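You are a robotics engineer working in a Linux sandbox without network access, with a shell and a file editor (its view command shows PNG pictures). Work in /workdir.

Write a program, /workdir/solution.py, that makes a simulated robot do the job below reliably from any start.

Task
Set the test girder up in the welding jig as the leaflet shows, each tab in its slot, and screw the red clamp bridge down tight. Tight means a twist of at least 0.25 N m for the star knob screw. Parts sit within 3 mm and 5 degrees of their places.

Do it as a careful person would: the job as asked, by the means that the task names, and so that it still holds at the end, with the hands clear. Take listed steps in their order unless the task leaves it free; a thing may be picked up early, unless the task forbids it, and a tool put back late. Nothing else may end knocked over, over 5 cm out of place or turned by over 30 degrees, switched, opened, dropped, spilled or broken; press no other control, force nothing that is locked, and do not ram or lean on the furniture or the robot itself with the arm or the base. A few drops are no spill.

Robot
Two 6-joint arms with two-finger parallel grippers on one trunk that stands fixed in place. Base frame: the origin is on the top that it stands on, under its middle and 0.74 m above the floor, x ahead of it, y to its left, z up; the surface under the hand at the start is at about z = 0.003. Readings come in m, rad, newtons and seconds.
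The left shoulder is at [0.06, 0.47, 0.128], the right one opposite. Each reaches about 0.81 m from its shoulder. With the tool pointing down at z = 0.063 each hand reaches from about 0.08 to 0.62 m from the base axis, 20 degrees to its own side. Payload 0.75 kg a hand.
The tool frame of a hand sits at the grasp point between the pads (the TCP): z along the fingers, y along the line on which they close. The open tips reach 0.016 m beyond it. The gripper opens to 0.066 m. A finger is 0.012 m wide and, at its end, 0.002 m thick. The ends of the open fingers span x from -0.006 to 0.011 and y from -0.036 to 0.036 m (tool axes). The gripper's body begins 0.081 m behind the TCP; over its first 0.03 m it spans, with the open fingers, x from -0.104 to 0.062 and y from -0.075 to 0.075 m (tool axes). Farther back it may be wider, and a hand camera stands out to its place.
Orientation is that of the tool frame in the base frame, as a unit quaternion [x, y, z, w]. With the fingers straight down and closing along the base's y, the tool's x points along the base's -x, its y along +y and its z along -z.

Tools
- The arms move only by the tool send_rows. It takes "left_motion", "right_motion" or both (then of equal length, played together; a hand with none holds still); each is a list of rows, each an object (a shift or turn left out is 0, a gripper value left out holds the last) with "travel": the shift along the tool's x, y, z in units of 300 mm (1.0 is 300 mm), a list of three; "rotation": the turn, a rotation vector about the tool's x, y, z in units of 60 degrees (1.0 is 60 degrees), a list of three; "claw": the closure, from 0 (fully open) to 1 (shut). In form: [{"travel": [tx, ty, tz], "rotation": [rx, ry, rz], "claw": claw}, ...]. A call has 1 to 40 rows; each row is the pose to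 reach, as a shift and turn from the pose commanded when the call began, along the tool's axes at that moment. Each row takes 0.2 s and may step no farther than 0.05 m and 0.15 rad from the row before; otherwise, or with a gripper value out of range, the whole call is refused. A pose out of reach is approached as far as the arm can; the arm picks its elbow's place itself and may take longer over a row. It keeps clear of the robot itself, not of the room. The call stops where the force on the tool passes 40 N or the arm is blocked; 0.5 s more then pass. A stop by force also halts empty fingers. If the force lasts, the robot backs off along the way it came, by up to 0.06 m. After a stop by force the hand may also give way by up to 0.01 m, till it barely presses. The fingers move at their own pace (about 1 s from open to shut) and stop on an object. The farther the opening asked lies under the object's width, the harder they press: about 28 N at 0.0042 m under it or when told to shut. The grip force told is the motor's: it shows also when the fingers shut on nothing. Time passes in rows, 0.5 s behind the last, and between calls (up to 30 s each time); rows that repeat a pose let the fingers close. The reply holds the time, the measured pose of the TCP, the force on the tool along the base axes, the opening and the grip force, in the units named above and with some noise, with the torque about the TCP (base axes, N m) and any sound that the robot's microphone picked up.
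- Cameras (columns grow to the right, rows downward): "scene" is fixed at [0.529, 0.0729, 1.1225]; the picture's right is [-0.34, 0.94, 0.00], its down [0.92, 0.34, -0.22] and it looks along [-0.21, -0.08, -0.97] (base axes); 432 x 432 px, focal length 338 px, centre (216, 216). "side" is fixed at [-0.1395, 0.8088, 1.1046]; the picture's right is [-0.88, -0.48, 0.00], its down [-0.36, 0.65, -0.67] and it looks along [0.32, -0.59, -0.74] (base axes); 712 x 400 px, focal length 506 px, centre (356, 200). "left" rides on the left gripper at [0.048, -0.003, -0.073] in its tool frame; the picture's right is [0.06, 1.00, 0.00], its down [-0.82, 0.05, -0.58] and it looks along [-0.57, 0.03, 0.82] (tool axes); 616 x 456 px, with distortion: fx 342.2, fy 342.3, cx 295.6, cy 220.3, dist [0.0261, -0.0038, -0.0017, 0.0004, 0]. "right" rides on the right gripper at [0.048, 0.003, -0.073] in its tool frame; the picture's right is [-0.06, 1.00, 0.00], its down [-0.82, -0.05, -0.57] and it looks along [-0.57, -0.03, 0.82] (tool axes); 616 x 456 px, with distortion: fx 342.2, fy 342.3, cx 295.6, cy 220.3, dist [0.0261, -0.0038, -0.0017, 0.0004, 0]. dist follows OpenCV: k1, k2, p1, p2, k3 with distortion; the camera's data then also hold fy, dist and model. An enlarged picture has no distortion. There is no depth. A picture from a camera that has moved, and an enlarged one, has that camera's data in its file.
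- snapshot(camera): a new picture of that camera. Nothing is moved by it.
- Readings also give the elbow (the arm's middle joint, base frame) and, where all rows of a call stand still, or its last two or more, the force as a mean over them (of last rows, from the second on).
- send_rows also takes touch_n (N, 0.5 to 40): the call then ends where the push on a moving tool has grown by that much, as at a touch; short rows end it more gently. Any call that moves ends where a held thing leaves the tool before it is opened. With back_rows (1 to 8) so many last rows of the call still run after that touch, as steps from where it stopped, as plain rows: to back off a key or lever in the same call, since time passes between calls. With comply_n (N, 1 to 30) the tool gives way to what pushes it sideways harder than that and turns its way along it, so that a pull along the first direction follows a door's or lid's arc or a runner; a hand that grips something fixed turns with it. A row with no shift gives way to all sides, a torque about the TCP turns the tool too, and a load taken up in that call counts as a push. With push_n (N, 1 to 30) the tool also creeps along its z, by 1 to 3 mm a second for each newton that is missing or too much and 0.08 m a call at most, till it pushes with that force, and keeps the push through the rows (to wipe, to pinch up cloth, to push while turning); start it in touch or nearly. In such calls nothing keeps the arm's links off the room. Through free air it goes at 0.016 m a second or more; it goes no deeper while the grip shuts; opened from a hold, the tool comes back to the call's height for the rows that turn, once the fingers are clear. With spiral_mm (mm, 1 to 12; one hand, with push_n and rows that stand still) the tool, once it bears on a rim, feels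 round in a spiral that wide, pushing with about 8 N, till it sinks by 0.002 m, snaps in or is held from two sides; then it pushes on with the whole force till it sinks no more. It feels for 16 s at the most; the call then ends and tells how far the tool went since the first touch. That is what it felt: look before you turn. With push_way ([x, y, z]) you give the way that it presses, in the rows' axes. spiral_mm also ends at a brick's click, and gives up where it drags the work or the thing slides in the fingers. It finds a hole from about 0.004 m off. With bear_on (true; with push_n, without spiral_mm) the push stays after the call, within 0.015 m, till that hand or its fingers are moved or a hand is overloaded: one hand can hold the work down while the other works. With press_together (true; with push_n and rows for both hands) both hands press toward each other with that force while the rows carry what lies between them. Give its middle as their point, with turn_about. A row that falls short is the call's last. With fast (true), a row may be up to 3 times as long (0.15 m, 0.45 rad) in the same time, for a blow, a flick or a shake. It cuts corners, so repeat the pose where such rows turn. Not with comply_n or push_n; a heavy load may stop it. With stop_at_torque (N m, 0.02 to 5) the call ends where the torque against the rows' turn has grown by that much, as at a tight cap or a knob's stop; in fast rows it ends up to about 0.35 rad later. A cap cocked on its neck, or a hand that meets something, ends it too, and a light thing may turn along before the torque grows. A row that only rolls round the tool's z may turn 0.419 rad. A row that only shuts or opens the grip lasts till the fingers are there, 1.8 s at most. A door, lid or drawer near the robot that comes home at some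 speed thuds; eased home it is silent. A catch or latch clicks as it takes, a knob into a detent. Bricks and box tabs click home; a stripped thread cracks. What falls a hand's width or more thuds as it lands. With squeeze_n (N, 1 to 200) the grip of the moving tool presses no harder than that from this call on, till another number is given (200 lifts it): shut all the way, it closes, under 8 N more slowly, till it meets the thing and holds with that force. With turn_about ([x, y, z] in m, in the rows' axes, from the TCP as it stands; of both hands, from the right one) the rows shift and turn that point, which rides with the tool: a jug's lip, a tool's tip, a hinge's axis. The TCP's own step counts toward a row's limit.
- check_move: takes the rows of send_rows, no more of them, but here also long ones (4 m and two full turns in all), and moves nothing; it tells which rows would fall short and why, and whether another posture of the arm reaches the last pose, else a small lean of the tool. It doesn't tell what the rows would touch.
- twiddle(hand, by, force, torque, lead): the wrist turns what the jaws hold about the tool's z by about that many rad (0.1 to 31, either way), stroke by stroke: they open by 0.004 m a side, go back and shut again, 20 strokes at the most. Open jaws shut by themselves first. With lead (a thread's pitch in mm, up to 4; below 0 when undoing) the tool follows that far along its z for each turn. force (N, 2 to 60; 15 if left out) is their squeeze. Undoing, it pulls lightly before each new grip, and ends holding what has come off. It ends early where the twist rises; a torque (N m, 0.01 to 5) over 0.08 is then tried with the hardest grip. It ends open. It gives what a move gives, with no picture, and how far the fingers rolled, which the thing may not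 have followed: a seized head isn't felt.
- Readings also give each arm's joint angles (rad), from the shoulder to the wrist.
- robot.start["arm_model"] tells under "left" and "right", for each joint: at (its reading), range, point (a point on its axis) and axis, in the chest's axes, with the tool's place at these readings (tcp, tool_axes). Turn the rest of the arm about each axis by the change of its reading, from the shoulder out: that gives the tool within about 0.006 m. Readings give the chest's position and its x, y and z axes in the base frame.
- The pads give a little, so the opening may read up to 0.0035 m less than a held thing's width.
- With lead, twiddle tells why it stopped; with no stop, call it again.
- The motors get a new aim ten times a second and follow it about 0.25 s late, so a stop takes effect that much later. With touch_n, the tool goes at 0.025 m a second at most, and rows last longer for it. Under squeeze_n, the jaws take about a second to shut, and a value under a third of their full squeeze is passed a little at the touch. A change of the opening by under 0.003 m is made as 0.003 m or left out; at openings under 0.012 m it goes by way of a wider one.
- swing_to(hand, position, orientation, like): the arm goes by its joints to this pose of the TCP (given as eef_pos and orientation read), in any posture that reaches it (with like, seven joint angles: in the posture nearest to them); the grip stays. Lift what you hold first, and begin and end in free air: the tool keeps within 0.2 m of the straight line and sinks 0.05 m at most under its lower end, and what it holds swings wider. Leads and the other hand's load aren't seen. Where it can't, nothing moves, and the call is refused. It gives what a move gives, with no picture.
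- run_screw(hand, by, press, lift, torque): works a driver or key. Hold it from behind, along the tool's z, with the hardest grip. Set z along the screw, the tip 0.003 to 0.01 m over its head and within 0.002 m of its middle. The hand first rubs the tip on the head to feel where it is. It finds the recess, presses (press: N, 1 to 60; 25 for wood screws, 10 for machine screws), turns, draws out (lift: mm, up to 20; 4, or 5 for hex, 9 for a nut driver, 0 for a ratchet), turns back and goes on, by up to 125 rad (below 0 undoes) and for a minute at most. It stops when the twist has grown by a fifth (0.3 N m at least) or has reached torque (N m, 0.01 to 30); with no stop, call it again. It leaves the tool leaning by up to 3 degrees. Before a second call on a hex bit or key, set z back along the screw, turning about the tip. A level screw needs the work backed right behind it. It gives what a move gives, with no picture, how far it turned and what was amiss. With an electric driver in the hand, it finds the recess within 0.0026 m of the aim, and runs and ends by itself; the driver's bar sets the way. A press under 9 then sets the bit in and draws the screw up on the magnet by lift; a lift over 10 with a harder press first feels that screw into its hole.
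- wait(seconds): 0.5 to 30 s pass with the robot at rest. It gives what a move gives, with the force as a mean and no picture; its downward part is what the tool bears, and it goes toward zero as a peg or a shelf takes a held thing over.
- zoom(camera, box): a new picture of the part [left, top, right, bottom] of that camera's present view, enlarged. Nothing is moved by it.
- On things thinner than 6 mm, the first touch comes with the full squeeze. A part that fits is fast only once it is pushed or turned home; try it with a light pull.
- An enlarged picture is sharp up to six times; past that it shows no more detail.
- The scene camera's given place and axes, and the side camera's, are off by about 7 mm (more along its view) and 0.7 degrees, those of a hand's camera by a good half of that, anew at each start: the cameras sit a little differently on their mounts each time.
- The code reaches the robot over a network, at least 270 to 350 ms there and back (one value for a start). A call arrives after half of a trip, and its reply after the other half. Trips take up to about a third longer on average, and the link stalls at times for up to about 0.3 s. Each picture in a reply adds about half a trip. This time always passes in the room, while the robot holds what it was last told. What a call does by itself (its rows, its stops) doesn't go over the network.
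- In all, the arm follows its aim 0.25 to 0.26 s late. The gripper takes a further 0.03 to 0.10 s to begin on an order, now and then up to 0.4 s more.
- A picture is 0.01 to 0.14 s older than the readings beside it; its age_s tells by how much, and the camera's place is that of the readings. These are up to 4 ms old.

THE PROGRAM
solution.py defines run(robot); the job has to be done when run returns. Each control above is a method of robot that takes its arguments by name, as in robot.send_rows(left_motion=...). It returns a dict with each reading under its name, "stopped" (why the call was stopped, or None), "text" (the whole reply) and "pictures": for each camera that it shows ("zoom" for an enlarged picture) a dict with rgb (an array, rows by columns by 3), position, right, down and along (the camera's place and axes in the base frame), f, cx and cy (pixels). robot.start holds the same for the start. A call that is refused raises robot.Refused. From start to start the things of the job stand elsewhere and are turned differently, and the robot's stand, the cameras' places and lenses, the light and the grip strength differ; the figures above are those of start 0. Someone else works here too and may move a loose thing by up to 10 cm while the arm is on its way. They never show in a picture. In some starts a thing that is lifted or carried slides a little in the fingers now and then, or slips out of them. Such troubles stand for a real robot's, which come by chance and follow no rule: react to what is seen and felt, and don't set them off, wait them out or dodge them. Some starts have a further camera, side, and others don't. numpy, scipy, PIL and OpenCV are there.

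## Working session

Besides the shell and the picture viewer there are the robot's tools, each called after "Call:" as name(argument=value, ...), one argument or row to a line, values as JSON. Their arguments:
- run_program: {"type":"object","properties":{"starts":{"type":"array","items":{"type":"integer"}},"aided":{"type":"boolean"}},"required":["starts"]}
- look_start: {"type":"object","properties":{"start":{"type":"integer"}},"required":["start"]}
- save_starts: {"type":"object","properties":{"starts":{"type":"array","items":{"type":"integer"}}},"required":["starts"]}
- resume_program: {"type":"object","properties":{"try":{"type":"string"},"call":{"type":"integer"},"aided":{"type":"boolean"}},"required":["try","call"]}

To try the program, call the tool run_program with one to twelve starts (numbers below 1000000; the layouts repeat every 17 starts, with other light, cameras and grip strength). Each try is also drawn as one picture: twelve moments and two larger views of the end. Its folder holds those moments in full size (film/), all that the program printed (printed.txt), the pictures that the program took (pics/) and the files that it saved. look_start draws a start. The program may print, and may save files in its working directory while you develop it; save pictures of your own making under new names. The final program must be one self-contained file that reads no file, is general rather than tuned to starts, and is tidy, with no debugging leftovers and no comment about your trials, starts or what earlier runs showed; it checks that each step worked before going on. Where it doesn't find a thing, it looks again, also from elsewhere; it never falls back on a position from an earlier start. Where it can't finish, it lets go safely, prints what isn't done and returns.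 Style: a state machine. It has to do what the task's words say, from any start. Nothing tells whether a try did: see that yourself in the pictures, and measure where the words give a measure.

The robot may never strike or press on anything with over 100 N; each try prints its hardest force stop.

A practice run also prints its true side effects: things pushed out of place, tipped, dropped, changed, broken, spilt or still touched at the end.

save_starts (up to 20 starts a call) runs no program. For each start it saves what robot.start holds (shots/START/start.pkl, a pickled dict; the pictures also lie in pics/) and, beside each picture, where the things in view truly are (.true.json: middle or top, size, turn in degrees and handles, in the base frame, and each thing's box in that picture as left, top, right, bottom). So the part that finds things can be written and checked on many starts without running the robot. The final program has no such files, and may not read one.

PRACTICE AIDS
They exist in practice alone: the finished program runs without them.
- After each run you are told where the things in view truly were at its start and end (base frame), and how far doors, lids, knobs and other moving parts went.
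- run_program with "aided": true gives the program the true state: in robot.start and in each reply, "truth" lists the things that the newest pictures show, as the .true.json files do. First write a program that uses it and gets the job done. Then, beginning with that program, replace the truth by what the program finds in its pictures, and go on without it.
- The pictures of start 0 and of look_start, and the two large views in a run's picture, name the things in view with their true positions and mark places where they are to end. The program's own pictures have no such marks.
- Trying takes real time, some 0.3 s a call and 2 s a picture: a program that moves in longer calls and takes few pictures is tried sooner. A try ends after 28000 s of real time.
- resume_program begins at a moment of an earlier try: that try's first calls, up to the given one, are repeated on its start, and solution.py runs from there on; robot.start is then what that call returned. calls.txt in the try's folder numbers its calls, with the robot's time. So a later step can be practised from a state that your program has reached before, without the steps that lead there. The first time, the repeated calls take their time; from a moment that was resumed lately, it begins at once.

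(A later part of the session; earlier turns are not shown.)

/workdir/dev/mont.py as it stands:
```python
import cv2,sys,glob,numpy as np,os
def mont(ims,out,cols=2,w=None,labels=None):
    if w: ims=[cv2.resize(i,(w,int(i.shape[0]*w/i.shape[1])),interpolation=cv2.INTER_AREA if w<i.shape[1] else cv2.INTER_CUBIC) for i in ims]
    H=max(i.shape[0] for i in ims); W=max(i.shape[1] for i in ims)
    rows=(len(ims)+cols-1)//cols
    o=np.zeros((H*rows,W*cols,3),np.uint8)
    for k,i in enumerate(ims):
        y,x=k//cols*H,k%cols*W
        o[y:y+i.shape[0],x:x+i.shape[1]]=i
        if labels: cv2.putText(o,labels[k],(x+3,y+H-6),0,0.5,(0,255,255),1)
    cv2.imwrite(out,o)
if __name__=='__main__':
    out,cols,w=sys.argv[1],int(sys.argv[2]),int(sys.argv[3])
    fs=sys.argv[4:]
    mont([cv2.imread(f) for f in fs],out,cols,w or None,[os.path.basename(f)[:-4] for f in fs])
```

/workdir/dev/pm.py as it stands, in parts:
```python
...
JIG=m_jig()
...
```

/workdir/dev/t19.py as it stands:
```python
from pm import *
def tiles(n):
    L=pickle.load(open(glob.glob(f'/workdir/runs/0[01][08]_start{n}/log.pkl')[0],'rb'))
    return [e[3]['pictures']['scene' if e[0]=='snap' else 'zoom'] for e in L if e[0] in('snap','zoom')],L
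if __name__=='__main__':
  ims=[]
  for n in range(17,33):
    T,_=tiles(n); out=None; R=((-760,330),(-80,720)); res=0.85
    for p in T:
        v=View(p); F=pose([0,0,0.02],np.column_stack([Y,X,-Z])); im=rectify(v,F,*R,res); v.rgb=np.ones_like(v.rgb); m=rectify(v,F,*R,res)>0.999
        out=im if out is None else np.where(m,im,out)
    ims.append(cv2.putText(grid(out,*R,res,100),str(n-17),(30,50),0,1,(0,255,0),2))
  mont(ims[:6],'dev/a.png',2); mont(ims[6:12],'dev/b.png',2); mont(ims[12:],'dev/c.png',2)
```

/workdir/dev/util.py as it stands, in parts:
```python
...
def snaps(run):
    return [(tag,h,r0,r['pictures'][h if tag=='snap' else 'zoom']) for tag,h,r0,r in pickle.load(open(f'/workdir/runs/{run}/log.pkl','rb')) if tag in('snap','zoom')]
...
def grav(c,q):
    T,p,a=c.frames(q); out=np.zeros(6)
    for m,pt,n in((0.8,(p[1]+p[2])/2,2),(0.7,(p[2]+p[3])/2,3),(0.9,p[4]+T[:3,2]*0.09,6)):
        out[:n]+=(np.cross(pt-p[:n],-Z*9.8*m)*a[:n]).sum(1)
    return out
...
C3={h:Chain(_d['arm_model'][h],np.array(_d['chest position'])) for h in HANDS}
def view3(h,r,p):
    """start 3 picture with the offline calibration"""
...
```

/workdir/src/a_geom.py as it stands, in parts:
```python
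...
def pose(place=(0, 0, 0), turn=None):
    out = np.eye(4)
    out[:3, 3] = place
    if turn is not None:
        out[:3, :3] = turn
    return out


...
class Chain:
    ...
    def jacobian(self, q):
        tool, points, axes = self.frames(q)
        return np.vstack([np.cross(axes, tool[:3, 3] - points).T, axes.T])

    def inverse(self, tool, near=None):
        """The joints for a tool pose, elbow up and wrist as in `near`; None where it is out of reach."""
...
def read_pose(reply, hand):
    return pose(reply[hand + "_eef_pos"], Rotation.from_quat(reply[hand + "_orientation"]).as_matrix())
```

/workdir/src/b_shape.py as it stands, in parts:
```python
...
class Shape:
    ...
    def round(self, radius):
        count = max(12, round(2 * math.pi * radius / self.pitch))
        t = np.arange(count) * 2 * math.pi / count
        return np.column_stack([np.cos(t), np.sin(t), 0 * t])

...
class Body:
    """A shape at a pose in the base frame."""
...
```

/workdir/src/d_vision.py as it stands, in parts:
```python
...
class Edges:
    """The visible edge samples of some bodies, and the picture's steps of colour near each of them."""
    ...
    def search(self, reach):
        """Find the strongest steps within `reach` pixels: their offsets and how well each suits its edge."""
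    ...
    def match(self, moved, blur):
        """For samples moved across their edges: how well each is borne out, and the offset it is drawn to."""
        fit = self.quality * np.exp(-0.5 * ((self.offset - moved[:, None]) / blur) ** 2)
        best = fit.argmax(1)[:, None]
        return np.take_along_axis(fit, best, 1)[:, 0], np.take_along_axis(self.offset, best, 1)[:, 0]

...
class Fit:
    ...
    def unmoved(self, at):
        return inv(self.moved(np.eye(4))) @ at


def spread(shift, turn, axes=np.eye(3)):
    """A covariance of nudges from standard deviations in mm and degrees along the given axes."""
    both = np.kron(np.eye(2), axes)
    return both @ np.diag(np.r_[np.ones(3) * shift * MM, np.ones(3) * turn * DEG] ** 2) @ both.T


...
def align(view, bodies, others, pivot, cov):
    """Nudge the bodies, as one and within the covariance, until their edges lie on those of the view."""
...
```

View /workdir/dev/a.png

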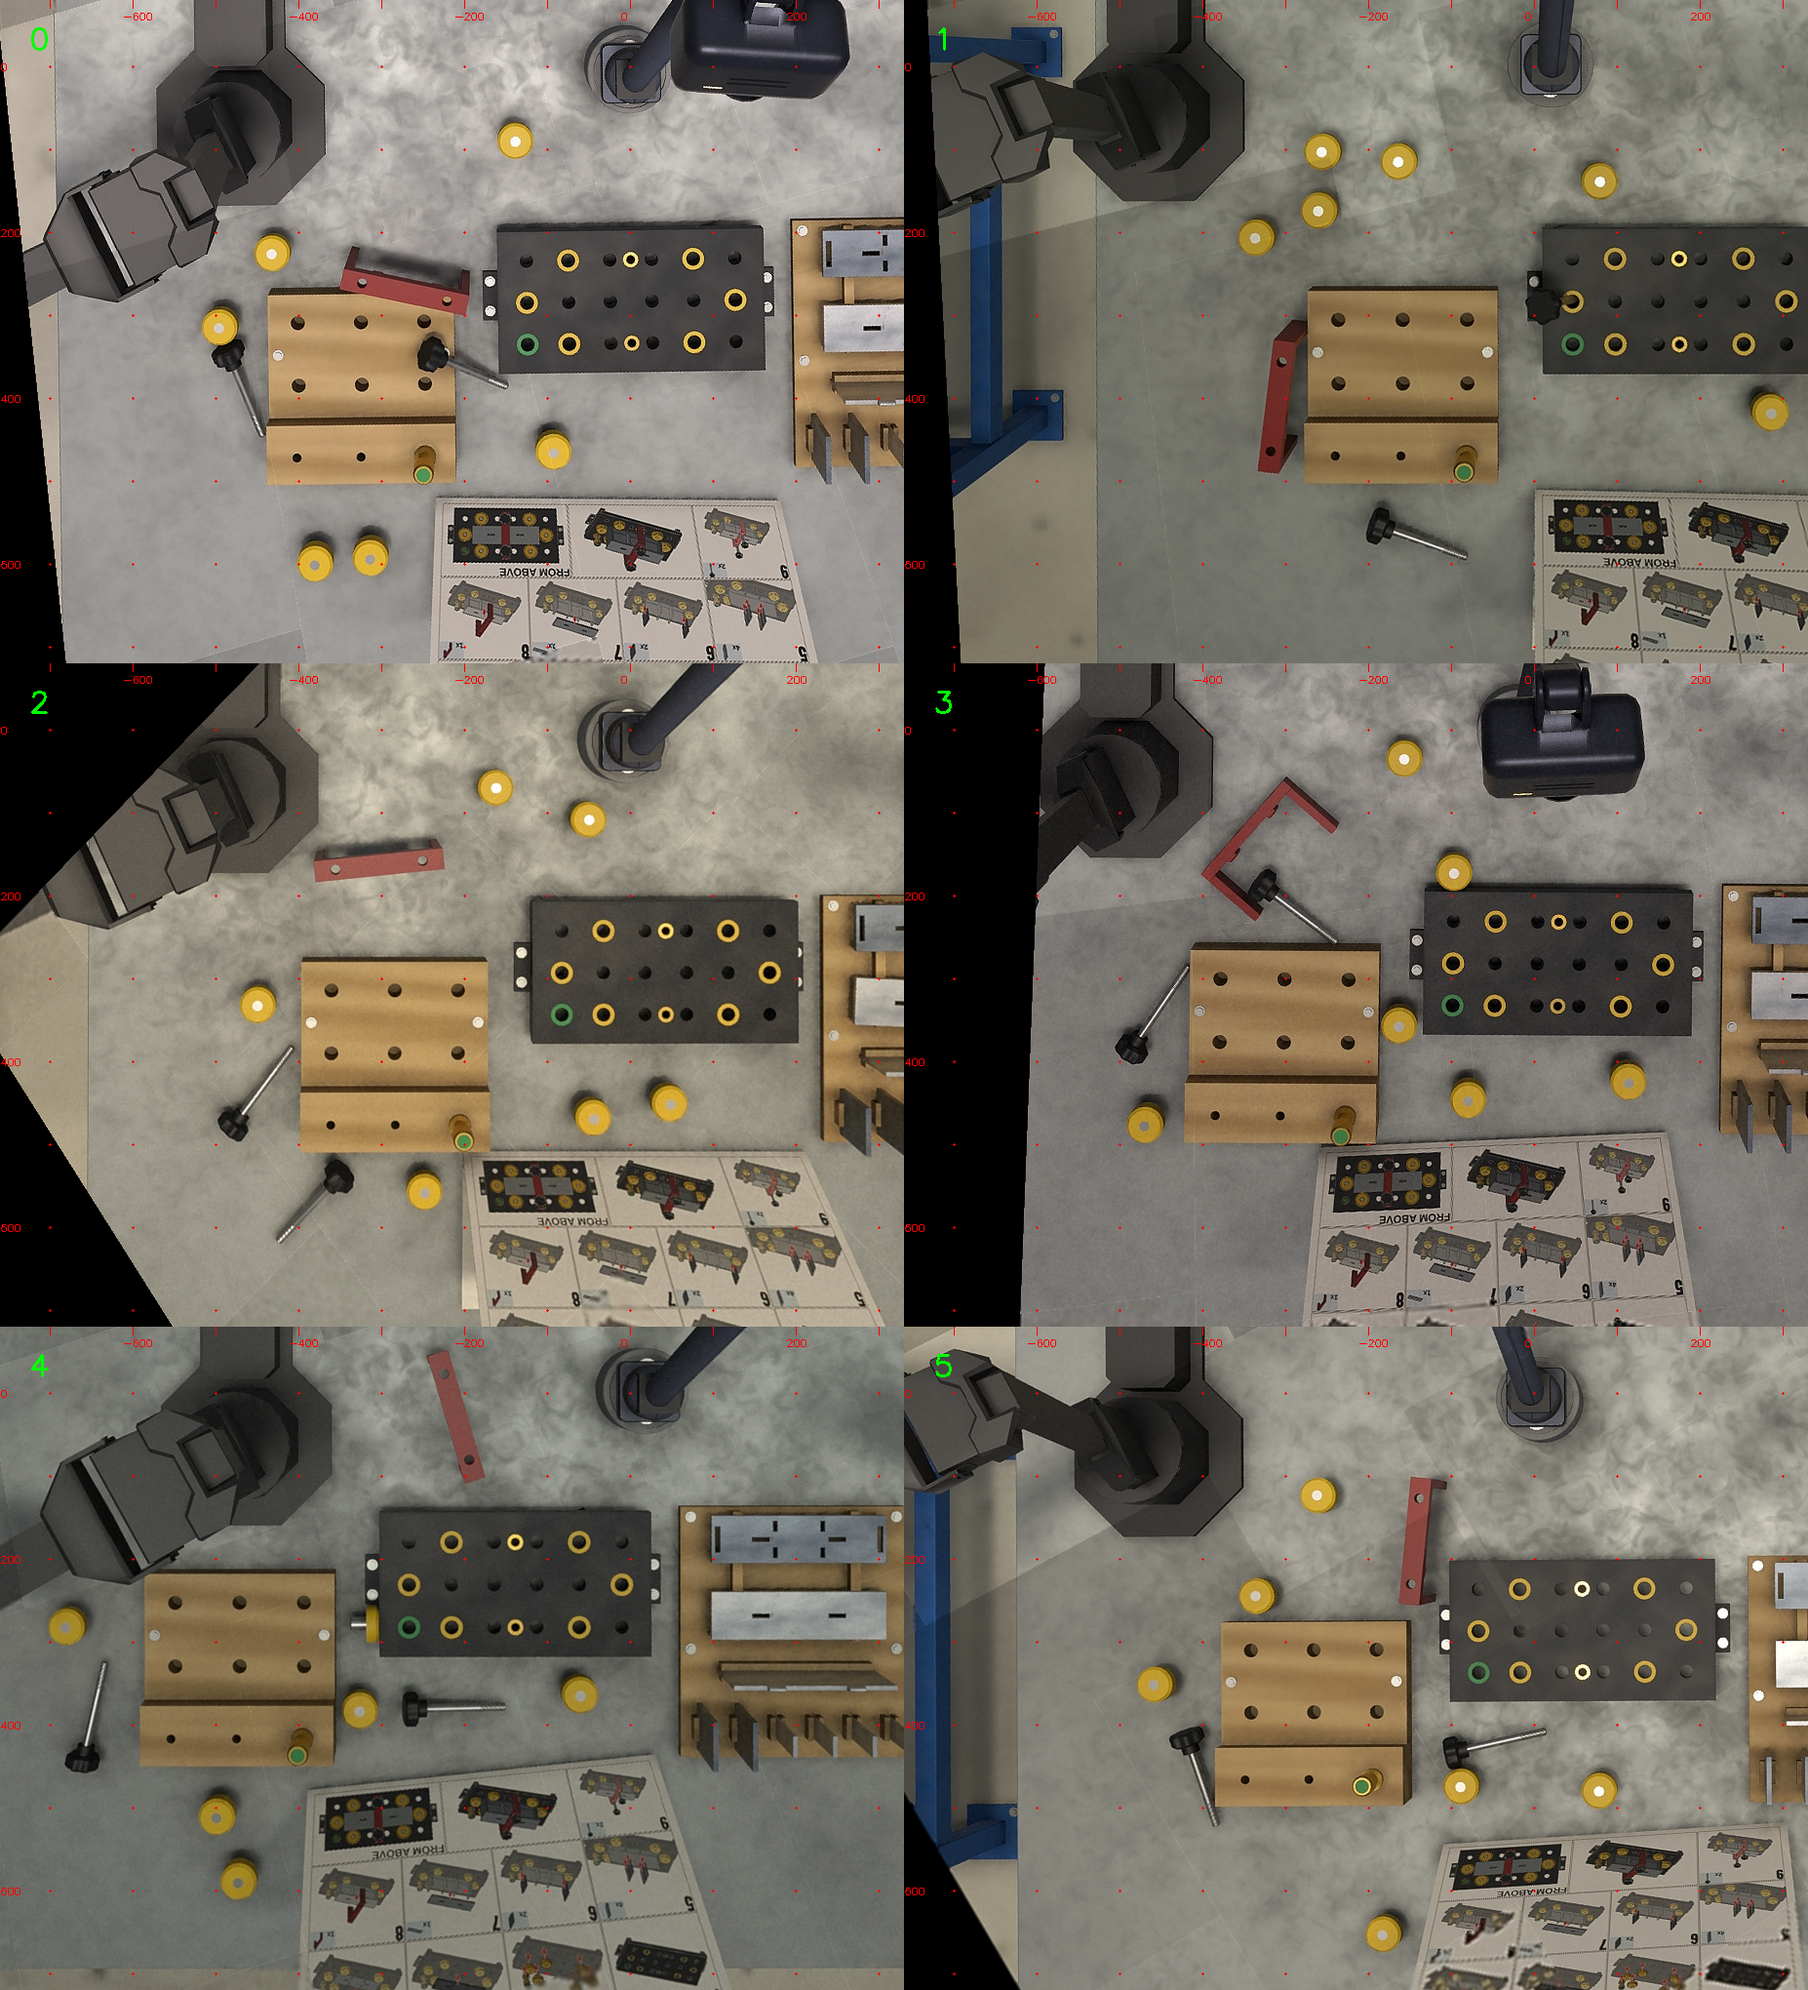

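View /workdir/dev/b.png

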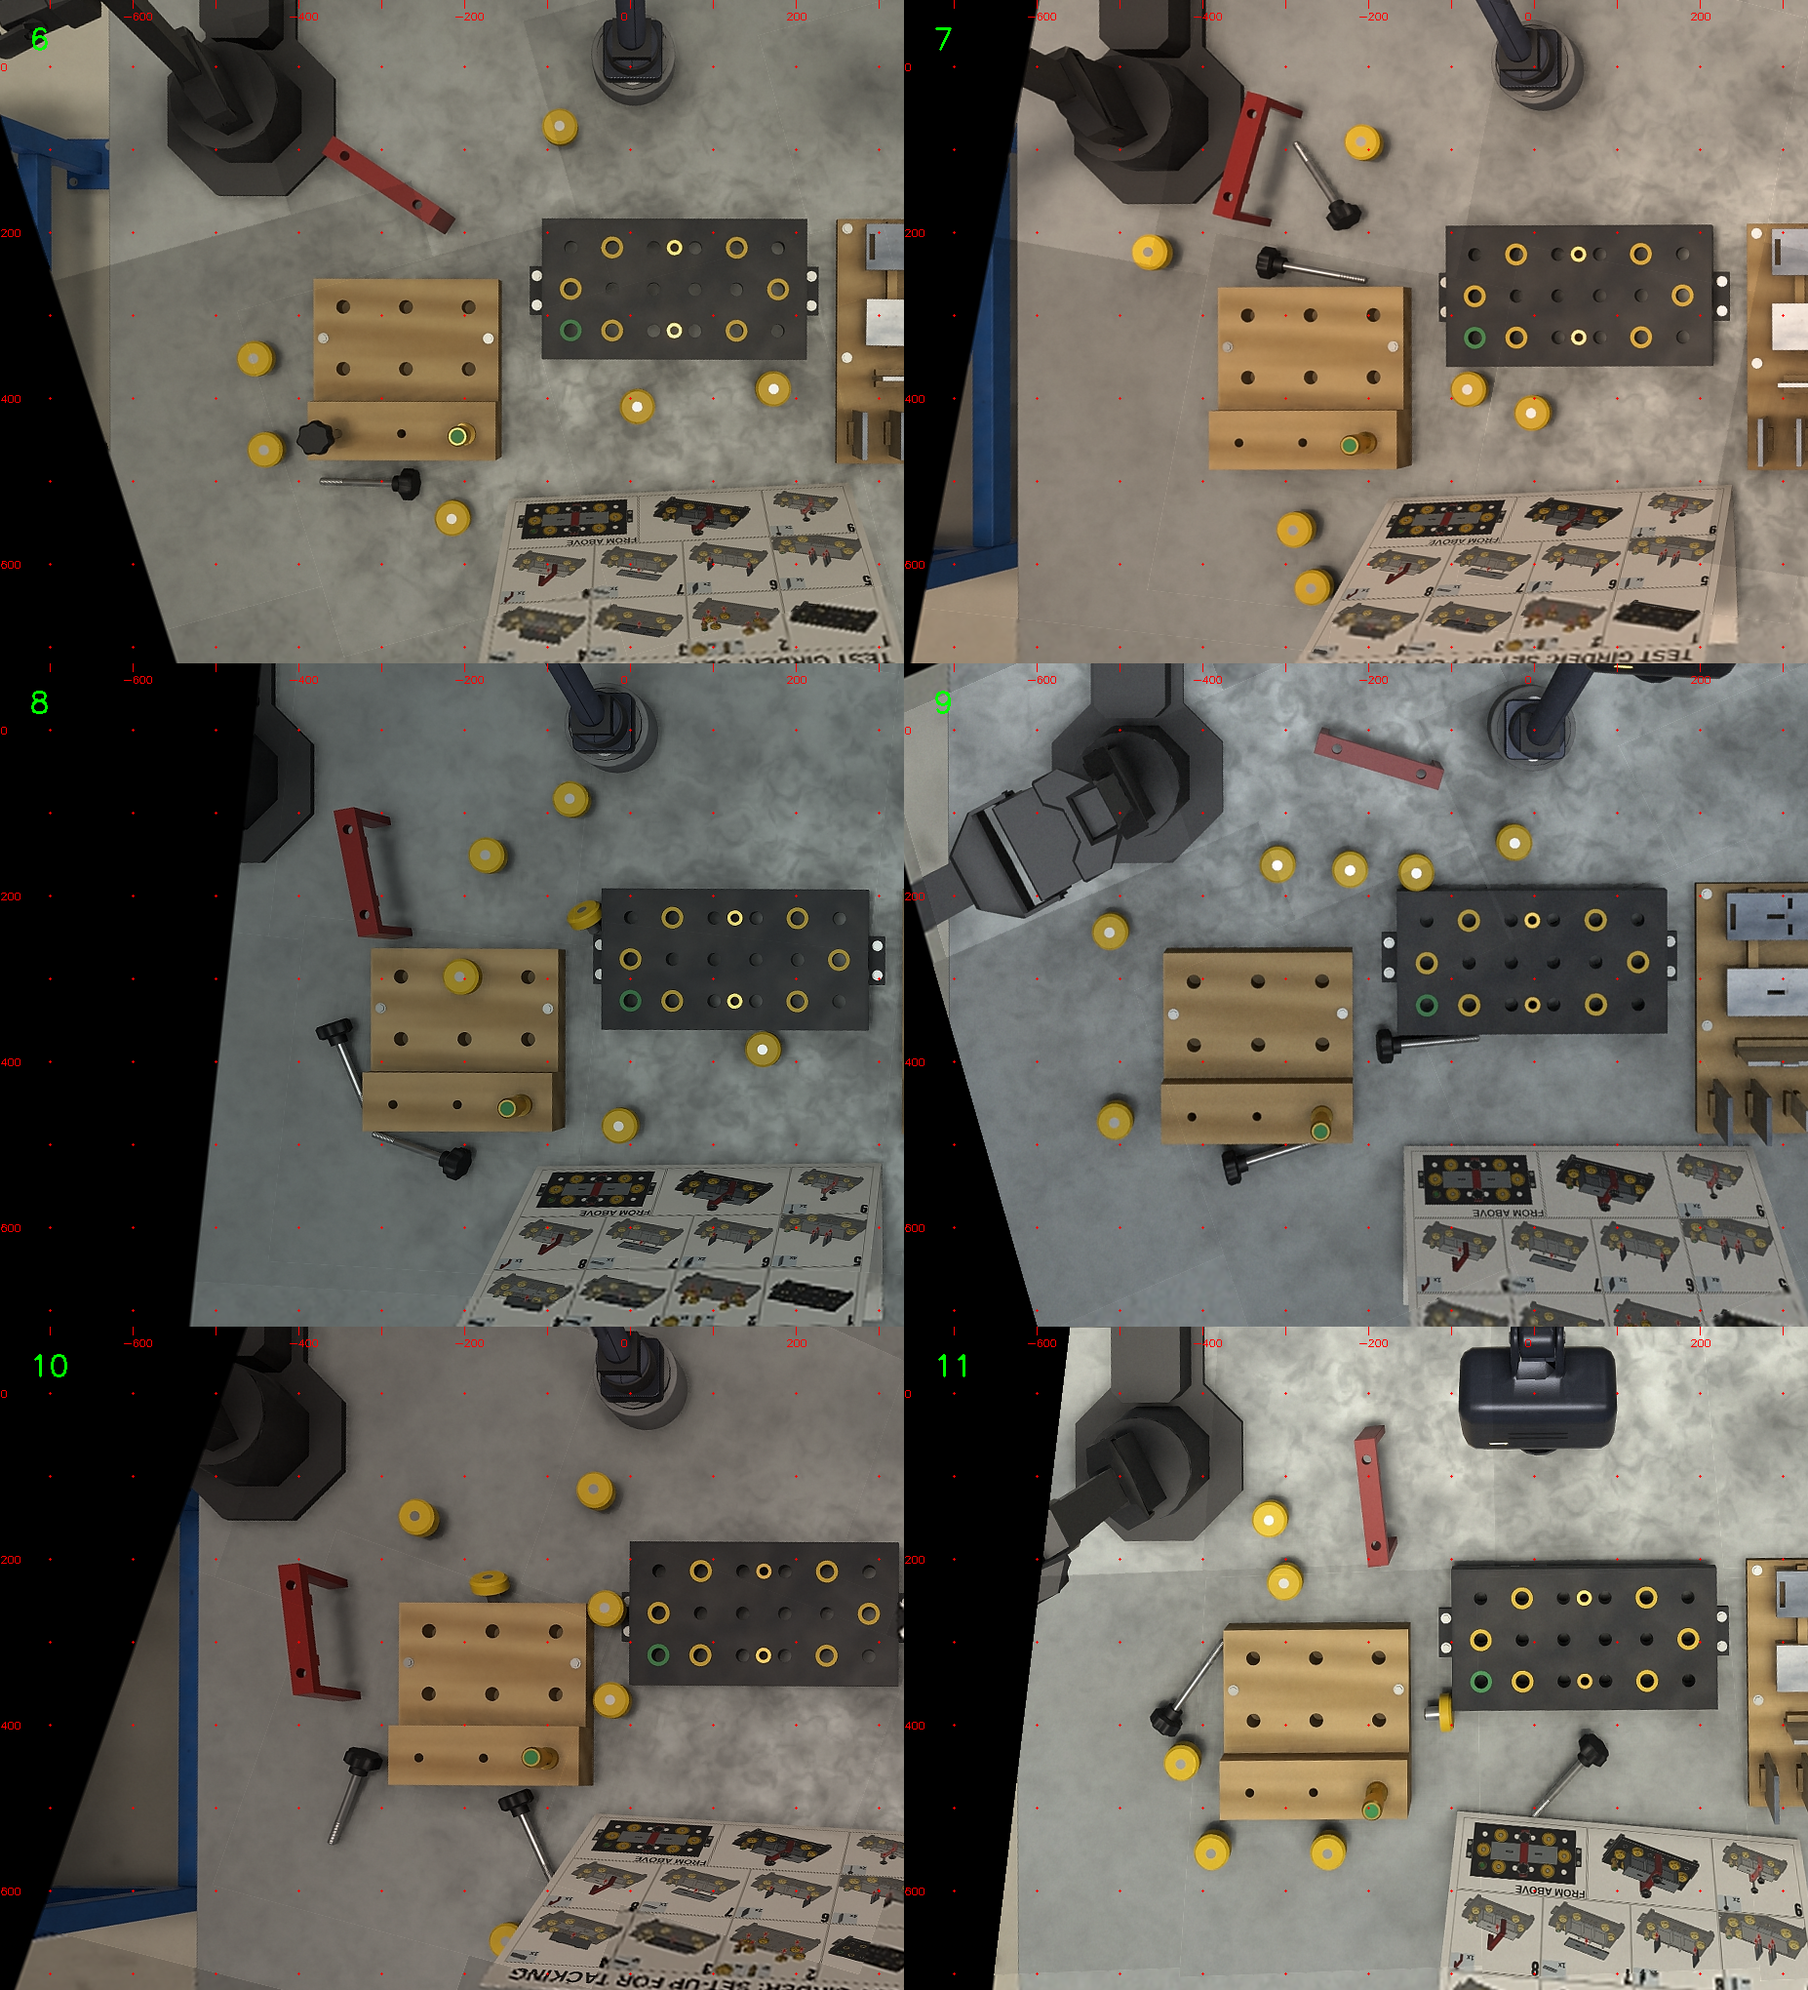

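View /workdir/dev/c.png

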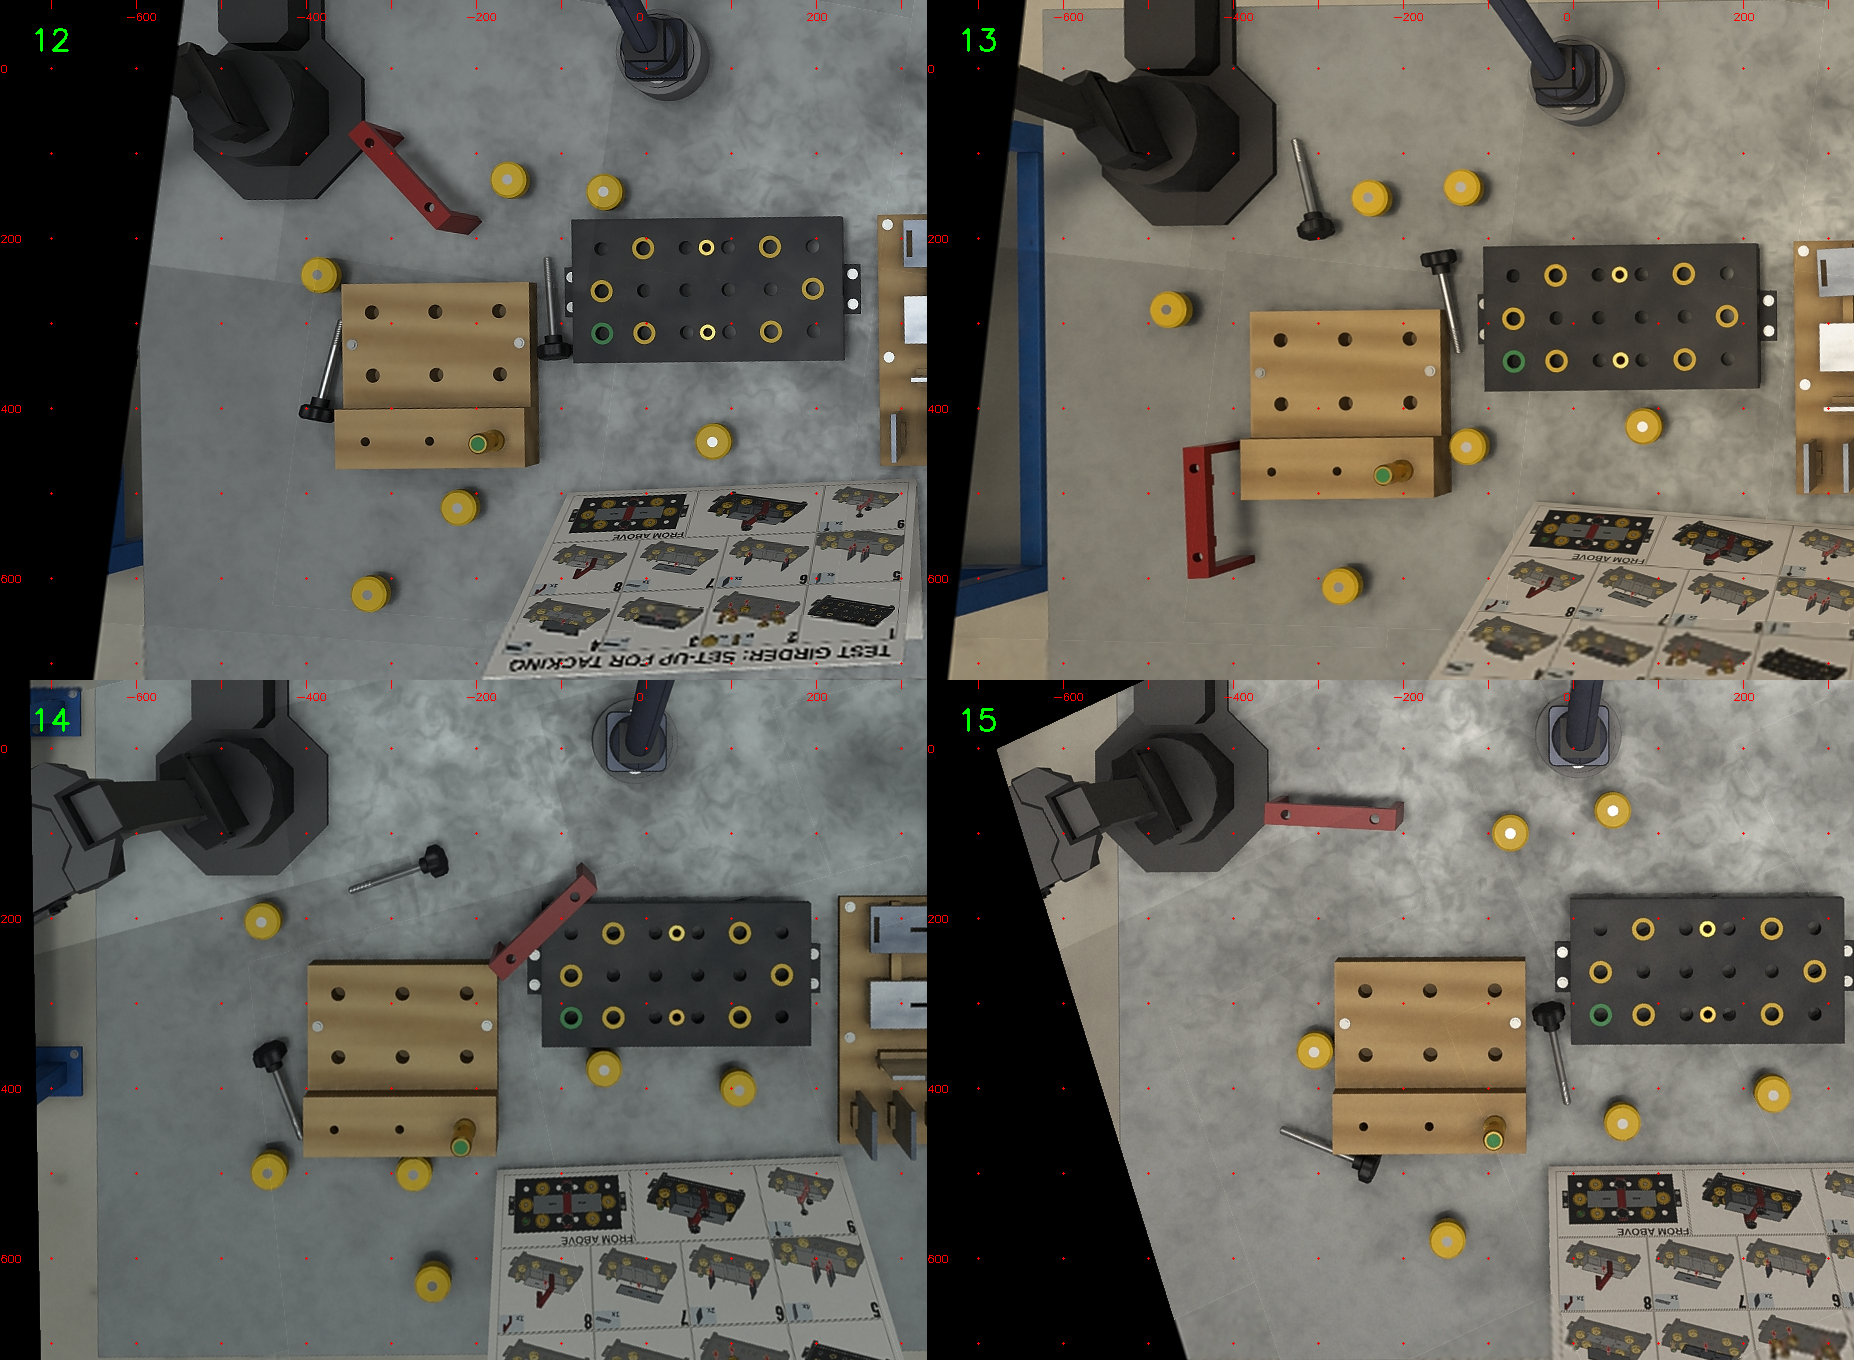

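```bash
cd /workdir; cat > dev/t22.py <<'E'
from util import *
for run in ('006_start3','007_start3'):
  L=pickle.load(open(f'runs/{run}/log.pkl','rb'))
  for h in HANDS:
    c=C3[h]; A=[];B=[];G=[]
    for tag,hh,cmd,r in L:
        if hh!=h or tag in('snap','zoom') or r['stopped']: continue
        q=c.inverse(read_pose(r,h)); qc=c.inverse(cmd,q)
        if qc is None or np.abs(qc-q).max()>0.1: continue
        tau=c.jacobian(q).T@np.r_[r[h+'_ft_force'],r[h+'_torque']]
        A.append(qc-q);B.append(tau);G.append(grav(c,q))
    A=np.array(A);B=np.array(B);G=np.array(G)
    if len(A)<8: continue
    print(run,h,len(A))
    for i in range(6):
        M=np.c_[A[:,i],np.ones(len(A)),G[:,i]]; k=np.linalg.lstsq(M,B[:,i],rcond=None)[0]
        print('  ',i,k,'res',(M@k-B[:,i]).std().round(3),'sd',B[:,i].std().round(3),'lag pct',np.percentile(A[:,i],[5,25,50,75,95])*1000)
print(L[5][3]['text'])
E
python dev/t22.py; ls runs/006_start3 runs/007_start3; cat runs/007_start3/calls.txt | head -30
```

```text
006_start3 left 41
   0 [-25.34  -0.15   0.  ] res 0.642 sd 0.65 lag pct [-5.69 -2.66  1.26  3.13  6.59]
   1 [-11.35  -1.53   0.31] res 0.771 sd 0.937 lag pct [-39.16 -20.01   1.64   6.36  15.8 ]
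   2 [-71.14  33.63  -9.37] res 2.843 sd 3.213 lag pct [-27.47  -8.25   0.71   7.19  15.17]
   3 [-5.18  0.02  0.53] res 0.23 sd 0.255 lag pct [-9.74 -4.2   0.01  7.25  8.53]
   4 [10.74  0.13 -6.25] res 1.789 sd 1.99 lag pct [-11.41  -4.11  -1.37   3.89  11.71]
   5 [-0.54  0.    0.  ] res 0.045 sd 0.045 lag pct [-8.11 -0.75  2.65  6.13 10.76]
006_start3 right 31
   0 [-37.56   0.27   0.  ] res 0.949 sd 0.967 lag pct [-10.58  -4.88  -0.     2.68   3.74]
   1 [24.88  0.19  0.1 ] res 0.75 sd 0.85 lag pct [-33.93 -21.62  -6.07  -0.17   3.28]
   2 [-198.54   11.04   -2.9 ] res 2.682 sd 3.126 lag pct [-17.88  -5.89  -2.57   2.53   8.49]
   3 [-3.02 -0.06  0.16] res 0.209 sd 0.217 lag pct [-12.82  -7.68  12.72  18.14  21.96]
   4 [123.54   0.97  -3.19] res 1.93 sd 2.093 lag pct [-7.32 -2.27 -0.54  2.91  8.67]
   5 [-1.63  0.01 -0.  ] res 0.034 sd 0.036 lag pct [-17.06  -6.72  -0.39   3.2    9.67]
007_start3 left 62
   0 [1.76 0.02 0.  ] res 0.254 sd 0.254 lag pct [-11.6   -5.54  -2.33   0.29   3.03]
   1 [-77.31  -0.09  -0.05] res 1.221 sd 1.691 lag pct [-35.26 -17.97   0.55   6.63  12.22]
   2 [-135.55   -6.63    1.92] res 1.849 sd 2.36 lag pct [-16.59  -5.55   1.39   4.81  10.2 ]
   3 [ 1.03  0.   -0.89] res 0.111 sd 0.114 lag pct [-1.63  3.21  8.38 12.2  15.73]
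   4 [ 6.35  0.1  -1.78] res 1.117 sd 1.121 lag pct [-9.99 -5.75 -2.14  1.14  6.84]
   5 [-0.46  0.01  0.  ] res 0.032 sd 0.033 lag pct [-13.28  -9.25  -5.48  -1.62   6.63]
007_start3 right 31
   0 [8.4  0.04 0.  ] res 0.391 sd 0.391 lag pct [-6.85 -2.36 -1.6  -0.68  1.55]
   1 [-93.7    0.37  -0.17] res 1.068 sd 1.769 lag pct [-31.52 -17.36   1.22   4.72  11.99]
   2 [-33.35  -5.53   1.53] res 2.147 sd 2.186 lag pct [-5.61  0.54  2.67  6.84 11.8 ]
   3 [-9.96  0.06 -1.92] res 0.142 sd 0.153 lag pct [-2.76  1.22  7.93 12.55 15.39]
   4 [-75.86  -0.23   0.02] res 1.124 sd 1.21 lag pct [-9.78 -5.77 -1.42  0.21  6.82]
   5 [-2.26 -0.01 -0.  ] res 0.031 sd 0.034 lag pct [-10.86  -2.75  -1.09   1.88   5.83]
time: 11.2
left_eef_pos: [0.301, 0.2009, 0.1733]
left_orientation: [0.676, 0.737, -0.004, 0.002]
left_ft_force: [-3.2, 2.1, -0.7]
left_torque: [-0.07, -0.19, 0.0]
left_gripper_width: 0.0661
left_grasp_force: 0.1
left_joint angles: [0.836, 0.019, 0.0, 1.733, 0.009, 1.386, -0.653]
left_elbow: [0.104, 0.422, 0.4269]
right_eef_pos: [0.2999, -0.0185, 0.2044]
right_orientation: [-0.551, 0.713, 0.229, 0.368]
right_ft_force: [0.4, -2.3, 1.5]
right_torque: [-0.14, 0.13, 0.09]
right_gripper_width: 0.0661
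right_grasp_force: 0.0
right_joint angles: [1.025, 0.045, 0.0, 1.85, 0.398, 0.387, -0.592]
right_elbow: [0.0979, -0.4069, 0.4249]
left joints allow a turn about the tool's z of: [2.269, -3.665]
chest position: [-0.0, -0.0, 0.1278]
chest axes: [[1.0, 0.0, 0.0], [0.0, 1.0, 0.0], [0.0, 0.0, 1.0]]
runs/006_start3:
calls.txt
film
film.png
log.pkl
pics
printed.txt
solution.py

runs/007_start3:
calls.txt
film
film.png
log.pkl
pics
printed.txt
solution.py
1 3.7 s send_rows
2 5.8 s send_rows
3 6.1 s snapshot
4 8.5 s send_rows
5 8.8 s snapshot
6 11.2 s send_rows
7 11.6 s snapshot
8 14.0 s send_rows
9 14.3 s snapshot
10 14.9 s snapshot
11 15.4 s zoom
12 15.9 s snapshot
13 20.5 s send_rows
14 21.9 s send_rows
15 23.5 s send_rows
16 24.8 s send_rows
17 25.2 s snapshot
18 27.2 s send_rows
19 28.4 s send_rows
20 28.7 s snapshot
21 30.4 s send_rows
22 30.7 s snapshot
23 33.7 s send_rows
24 36.6 s send_rows
25 37.0 s snapshot
26 37.4 s snapshot
27 37.9 s zoom
28 41.6 s send_rows
29 41.9 s snapshot
30 42.4 s zoom
```

```bash
cd /workdir; python - <<'E'
import pickle,glob,sys
sys.path.insert(0,'dev')
from t19 import *
for n in range(17,33):
    T,L=tiles(n); p=T[0]; z=T[1]
    print(n,p['rgb'].shape,round(p['f'],1),p['cx'],p['cy'],p.get('dist'),np.round(p['position'],2),'|',z['rgb'].shape,round(z['f']/p['f'],4),z['cx'],z['cy'],np.abs(np.array(z['along'])-p['along']).max(), L[-1][3]['pictures']['left']['rgb'].shape if L[-1][0]=='start' else '', round(L[-1][3]['pictures']['left']['f']) if L[-1][0]=='start' else '')
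E
ls runs/006_start3/pics | head -100 | tr '\n' ' '; ls runs/006_start3/film
```

```text
17 (432, 432, 3) 455.6 216.0 216.0 None [-0.22 -0.18  1.4 ] | (432, 432, 3) 3.0002 -216.0 -138.0 0.0 (456, 616, 3) 342
18 (432, 432, 3) 323.3 216.0 216.0 None [-0.   -0.02  1.15] | (432, 432, 3) 3.0 -216.0 -123.0 0.0 (456, 616, 3) 342
19 (432, 432, 3) 363.4 216.0 216.0 None [-0.03 -0.32  1.15] | (432, 432, 3) 2.9997 -51.0 -216.0 0.0 (456, 616, 3) 342
20 (432, 432, 3) 523.0 216.0 216.0 None [-0.28 -0.05  1.44] | (432, 432, 3) 3.0 -216.0 -75.0 0.0 (456, 616, 3) 342
21 (432, 432, 3) 356.9 216.0 216.0 None [-0.05 -0.27  1.12] | (432, 432, 3) 3.0 -96.0 -81.0 0.0 (456, 616, 3) 342
22 (432, 432, 3) 488.0 216.0 216.0 None [0.16 0.22 1.54] | (432, 432, 3) 3.0002 -183.0 549.0 0.0 (456, 616, 3) 342
23 (432, 432, 3) 378.5 216.0 216.0 None [0.37 0.03 1.18] | (432, 432, 3) 3.0 648.0 531.0 0.0 (456, 616, 3) 342
24 (432, 432, 3) 517.6 216.0 216.0 None [0.33 0.41 1.45] | (432, 432, 3) 2.9998 174.0 648.0 0.0 (456, 616, 3) 342
25 (432, 432, 3) 552.6 216.0 216.0 None [0.32 0.45 1.5 ] | (432, 432, 3) 2.9998 108.0 648.0 0.0 (456, 616, 3) 342
26 (432, 432, 3) 488.5 216.0 216.0 None [-0.12 -0.2   1.5 ] | (432, 432, 3) 3.0002 -198.0 -171.0 0.0 (456, 616, 3) 342
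27 (432, 432, 3) 398.6 216.0 216.0 None [0.47 0.38 1.14] | (432, 432, 3) 2.9997 180.0 648.0 0.0 (456, 616, 3) 342
28 (432, 432, 3) 514.3 216.0 216.0 None [-0.23  0.    1.43] | (432, 432, 3) 3.0002 -216.0 -42.0 0.0 (456, 616, 3) 342
29 (432, 432, 3) 557.7 216.0 216.0 None [0.32 0.41 1.49] | (432, 432, 3) 3.0 123.0 648.0 0.0 (456, 616, 3) 342
30 (432, 432, 3) 529.5 216.0 216.0 None [0.29 0.5  1.44] | (432, 432, 3) 3.0002 153.0 648.0 0.0 (456, 616, 3) 342
31 (432, 432, 3) 325.6 216.0 216.0 None [-0.04 -0.09  1.09] | (432, 432, 3) 2.9997 -216.0 -156.0 0.0 (456, 616, 3) 342
32 (432, 432, 3) 473.0 216.0 216.0 None [-0.08 -0.05  1.47] | (432, 432, 3) 3.0002 -216.0 -216.0 0.0 (456, 616, 3) 342
000_left.json 000_left.png 000_right.json 000_right.png 000_scene.json 000_scene.png 000_side.json 000_side.png 003_left.json 003_left.png 006_left.json 006_left.png 008_left.json 008_left.png 009_zoom.json 009_zoom.png 011_left.json 011_left.png 014_left.json 014_left.png 015_zoom.json 015_zoom.png 017_left.json 017_left.png 021_right.json 021_right.png 023_right.json 023_right.png 025_right.json 025_right.png 028_right.json 028_right.png 030_right.json 030_right.png 032_right.json 032_right.png 035_left.json 035_left.png 037_left.json 037_left.png 040_left.json 040_left.png 043_left.json 043_left.png 045_left.json 045_left.png 048_left.json 048_left.png 051_left.json 051_left.png 054_left.json 054_left.png 057_left.json 057_left.png 059_left.json 059_left.png 062_left.json 062_left.png 064_left.json 064_left.png 067_left.json 067_left.png 070_left.json 070_left.png 072_left.json 072_left.png 075_left.json 075_left.png 077_left.json 077_left.png 080_left.json 080_left.png 082_left.json 082_left.png 085_left.json 085_left.png 087_left.json 087_left.png 090_left.json 090_left.png 092_left.json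 092_left.png 094_left.json 094_left.png 098_left.json 098_left.png 100_left.json 100_left.png 103_left.json 103_left.png 105_left.json 105_left.png 107_left.json 107_left.png 110_left.json 110_left.png 113_left.json 113_left.png 115_left.json 115_left.png 00_0s.png
01_17s.png
02_32s.png
03_53s.png
04_73s.png
05_92s.png
06_112s.png
07_132s.png
08_157s.png
09_196s.png
10_218s.png
11_253s.png
```

```bash
cd /workdir; python dev/mont.py dev/m1.png 2 800 runs/006_start3/film/04_73s.png runs/006_start3/film/07_132s.png runs/006_start3/film/09_196s.png runs/006_start3/film/10_218s.png; cat > dev/t23.py <<'E'
from pm import *
S=snaps('007_start3'); J=pose([.278,.05,.03])
for i in range(1,len(S)):
    if S[i][0]=='zoom' and S[i-1][0]=='snap' and S[i][1]==S[i-1][1] and S[i][1]!='scene':
      for half in (0,0.5):
        a=view3(*S[i-1][1:]); b=view3(*S[i][1:]); a.centre-=half; b.centre-=half
        f=align(a,[Body(JIG,J)],[],J[:3,3],spread(3,.5))
        if f.amount<40: continue
        b.pose=f.unmoved(b.pose)
        e=Edges(b,[Body(JIG,J)],[]); 
        if len(e.points)<30: continue
        e.search(5); w,t=e.match(np.zeros(len(e.points)),2); d=np.linalg.lstsq(e.normal*w[:,None],t*w,rcond=None)[0]
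        print(i,half,round(b.focal[0]/a.focal[0],1),round(f.amount),d)
E
python dev/t23.py
```

```text
5 0 1.9 203 [0.   0.68]
5 0.5 1.9 202 [-0.37  0.28]
```

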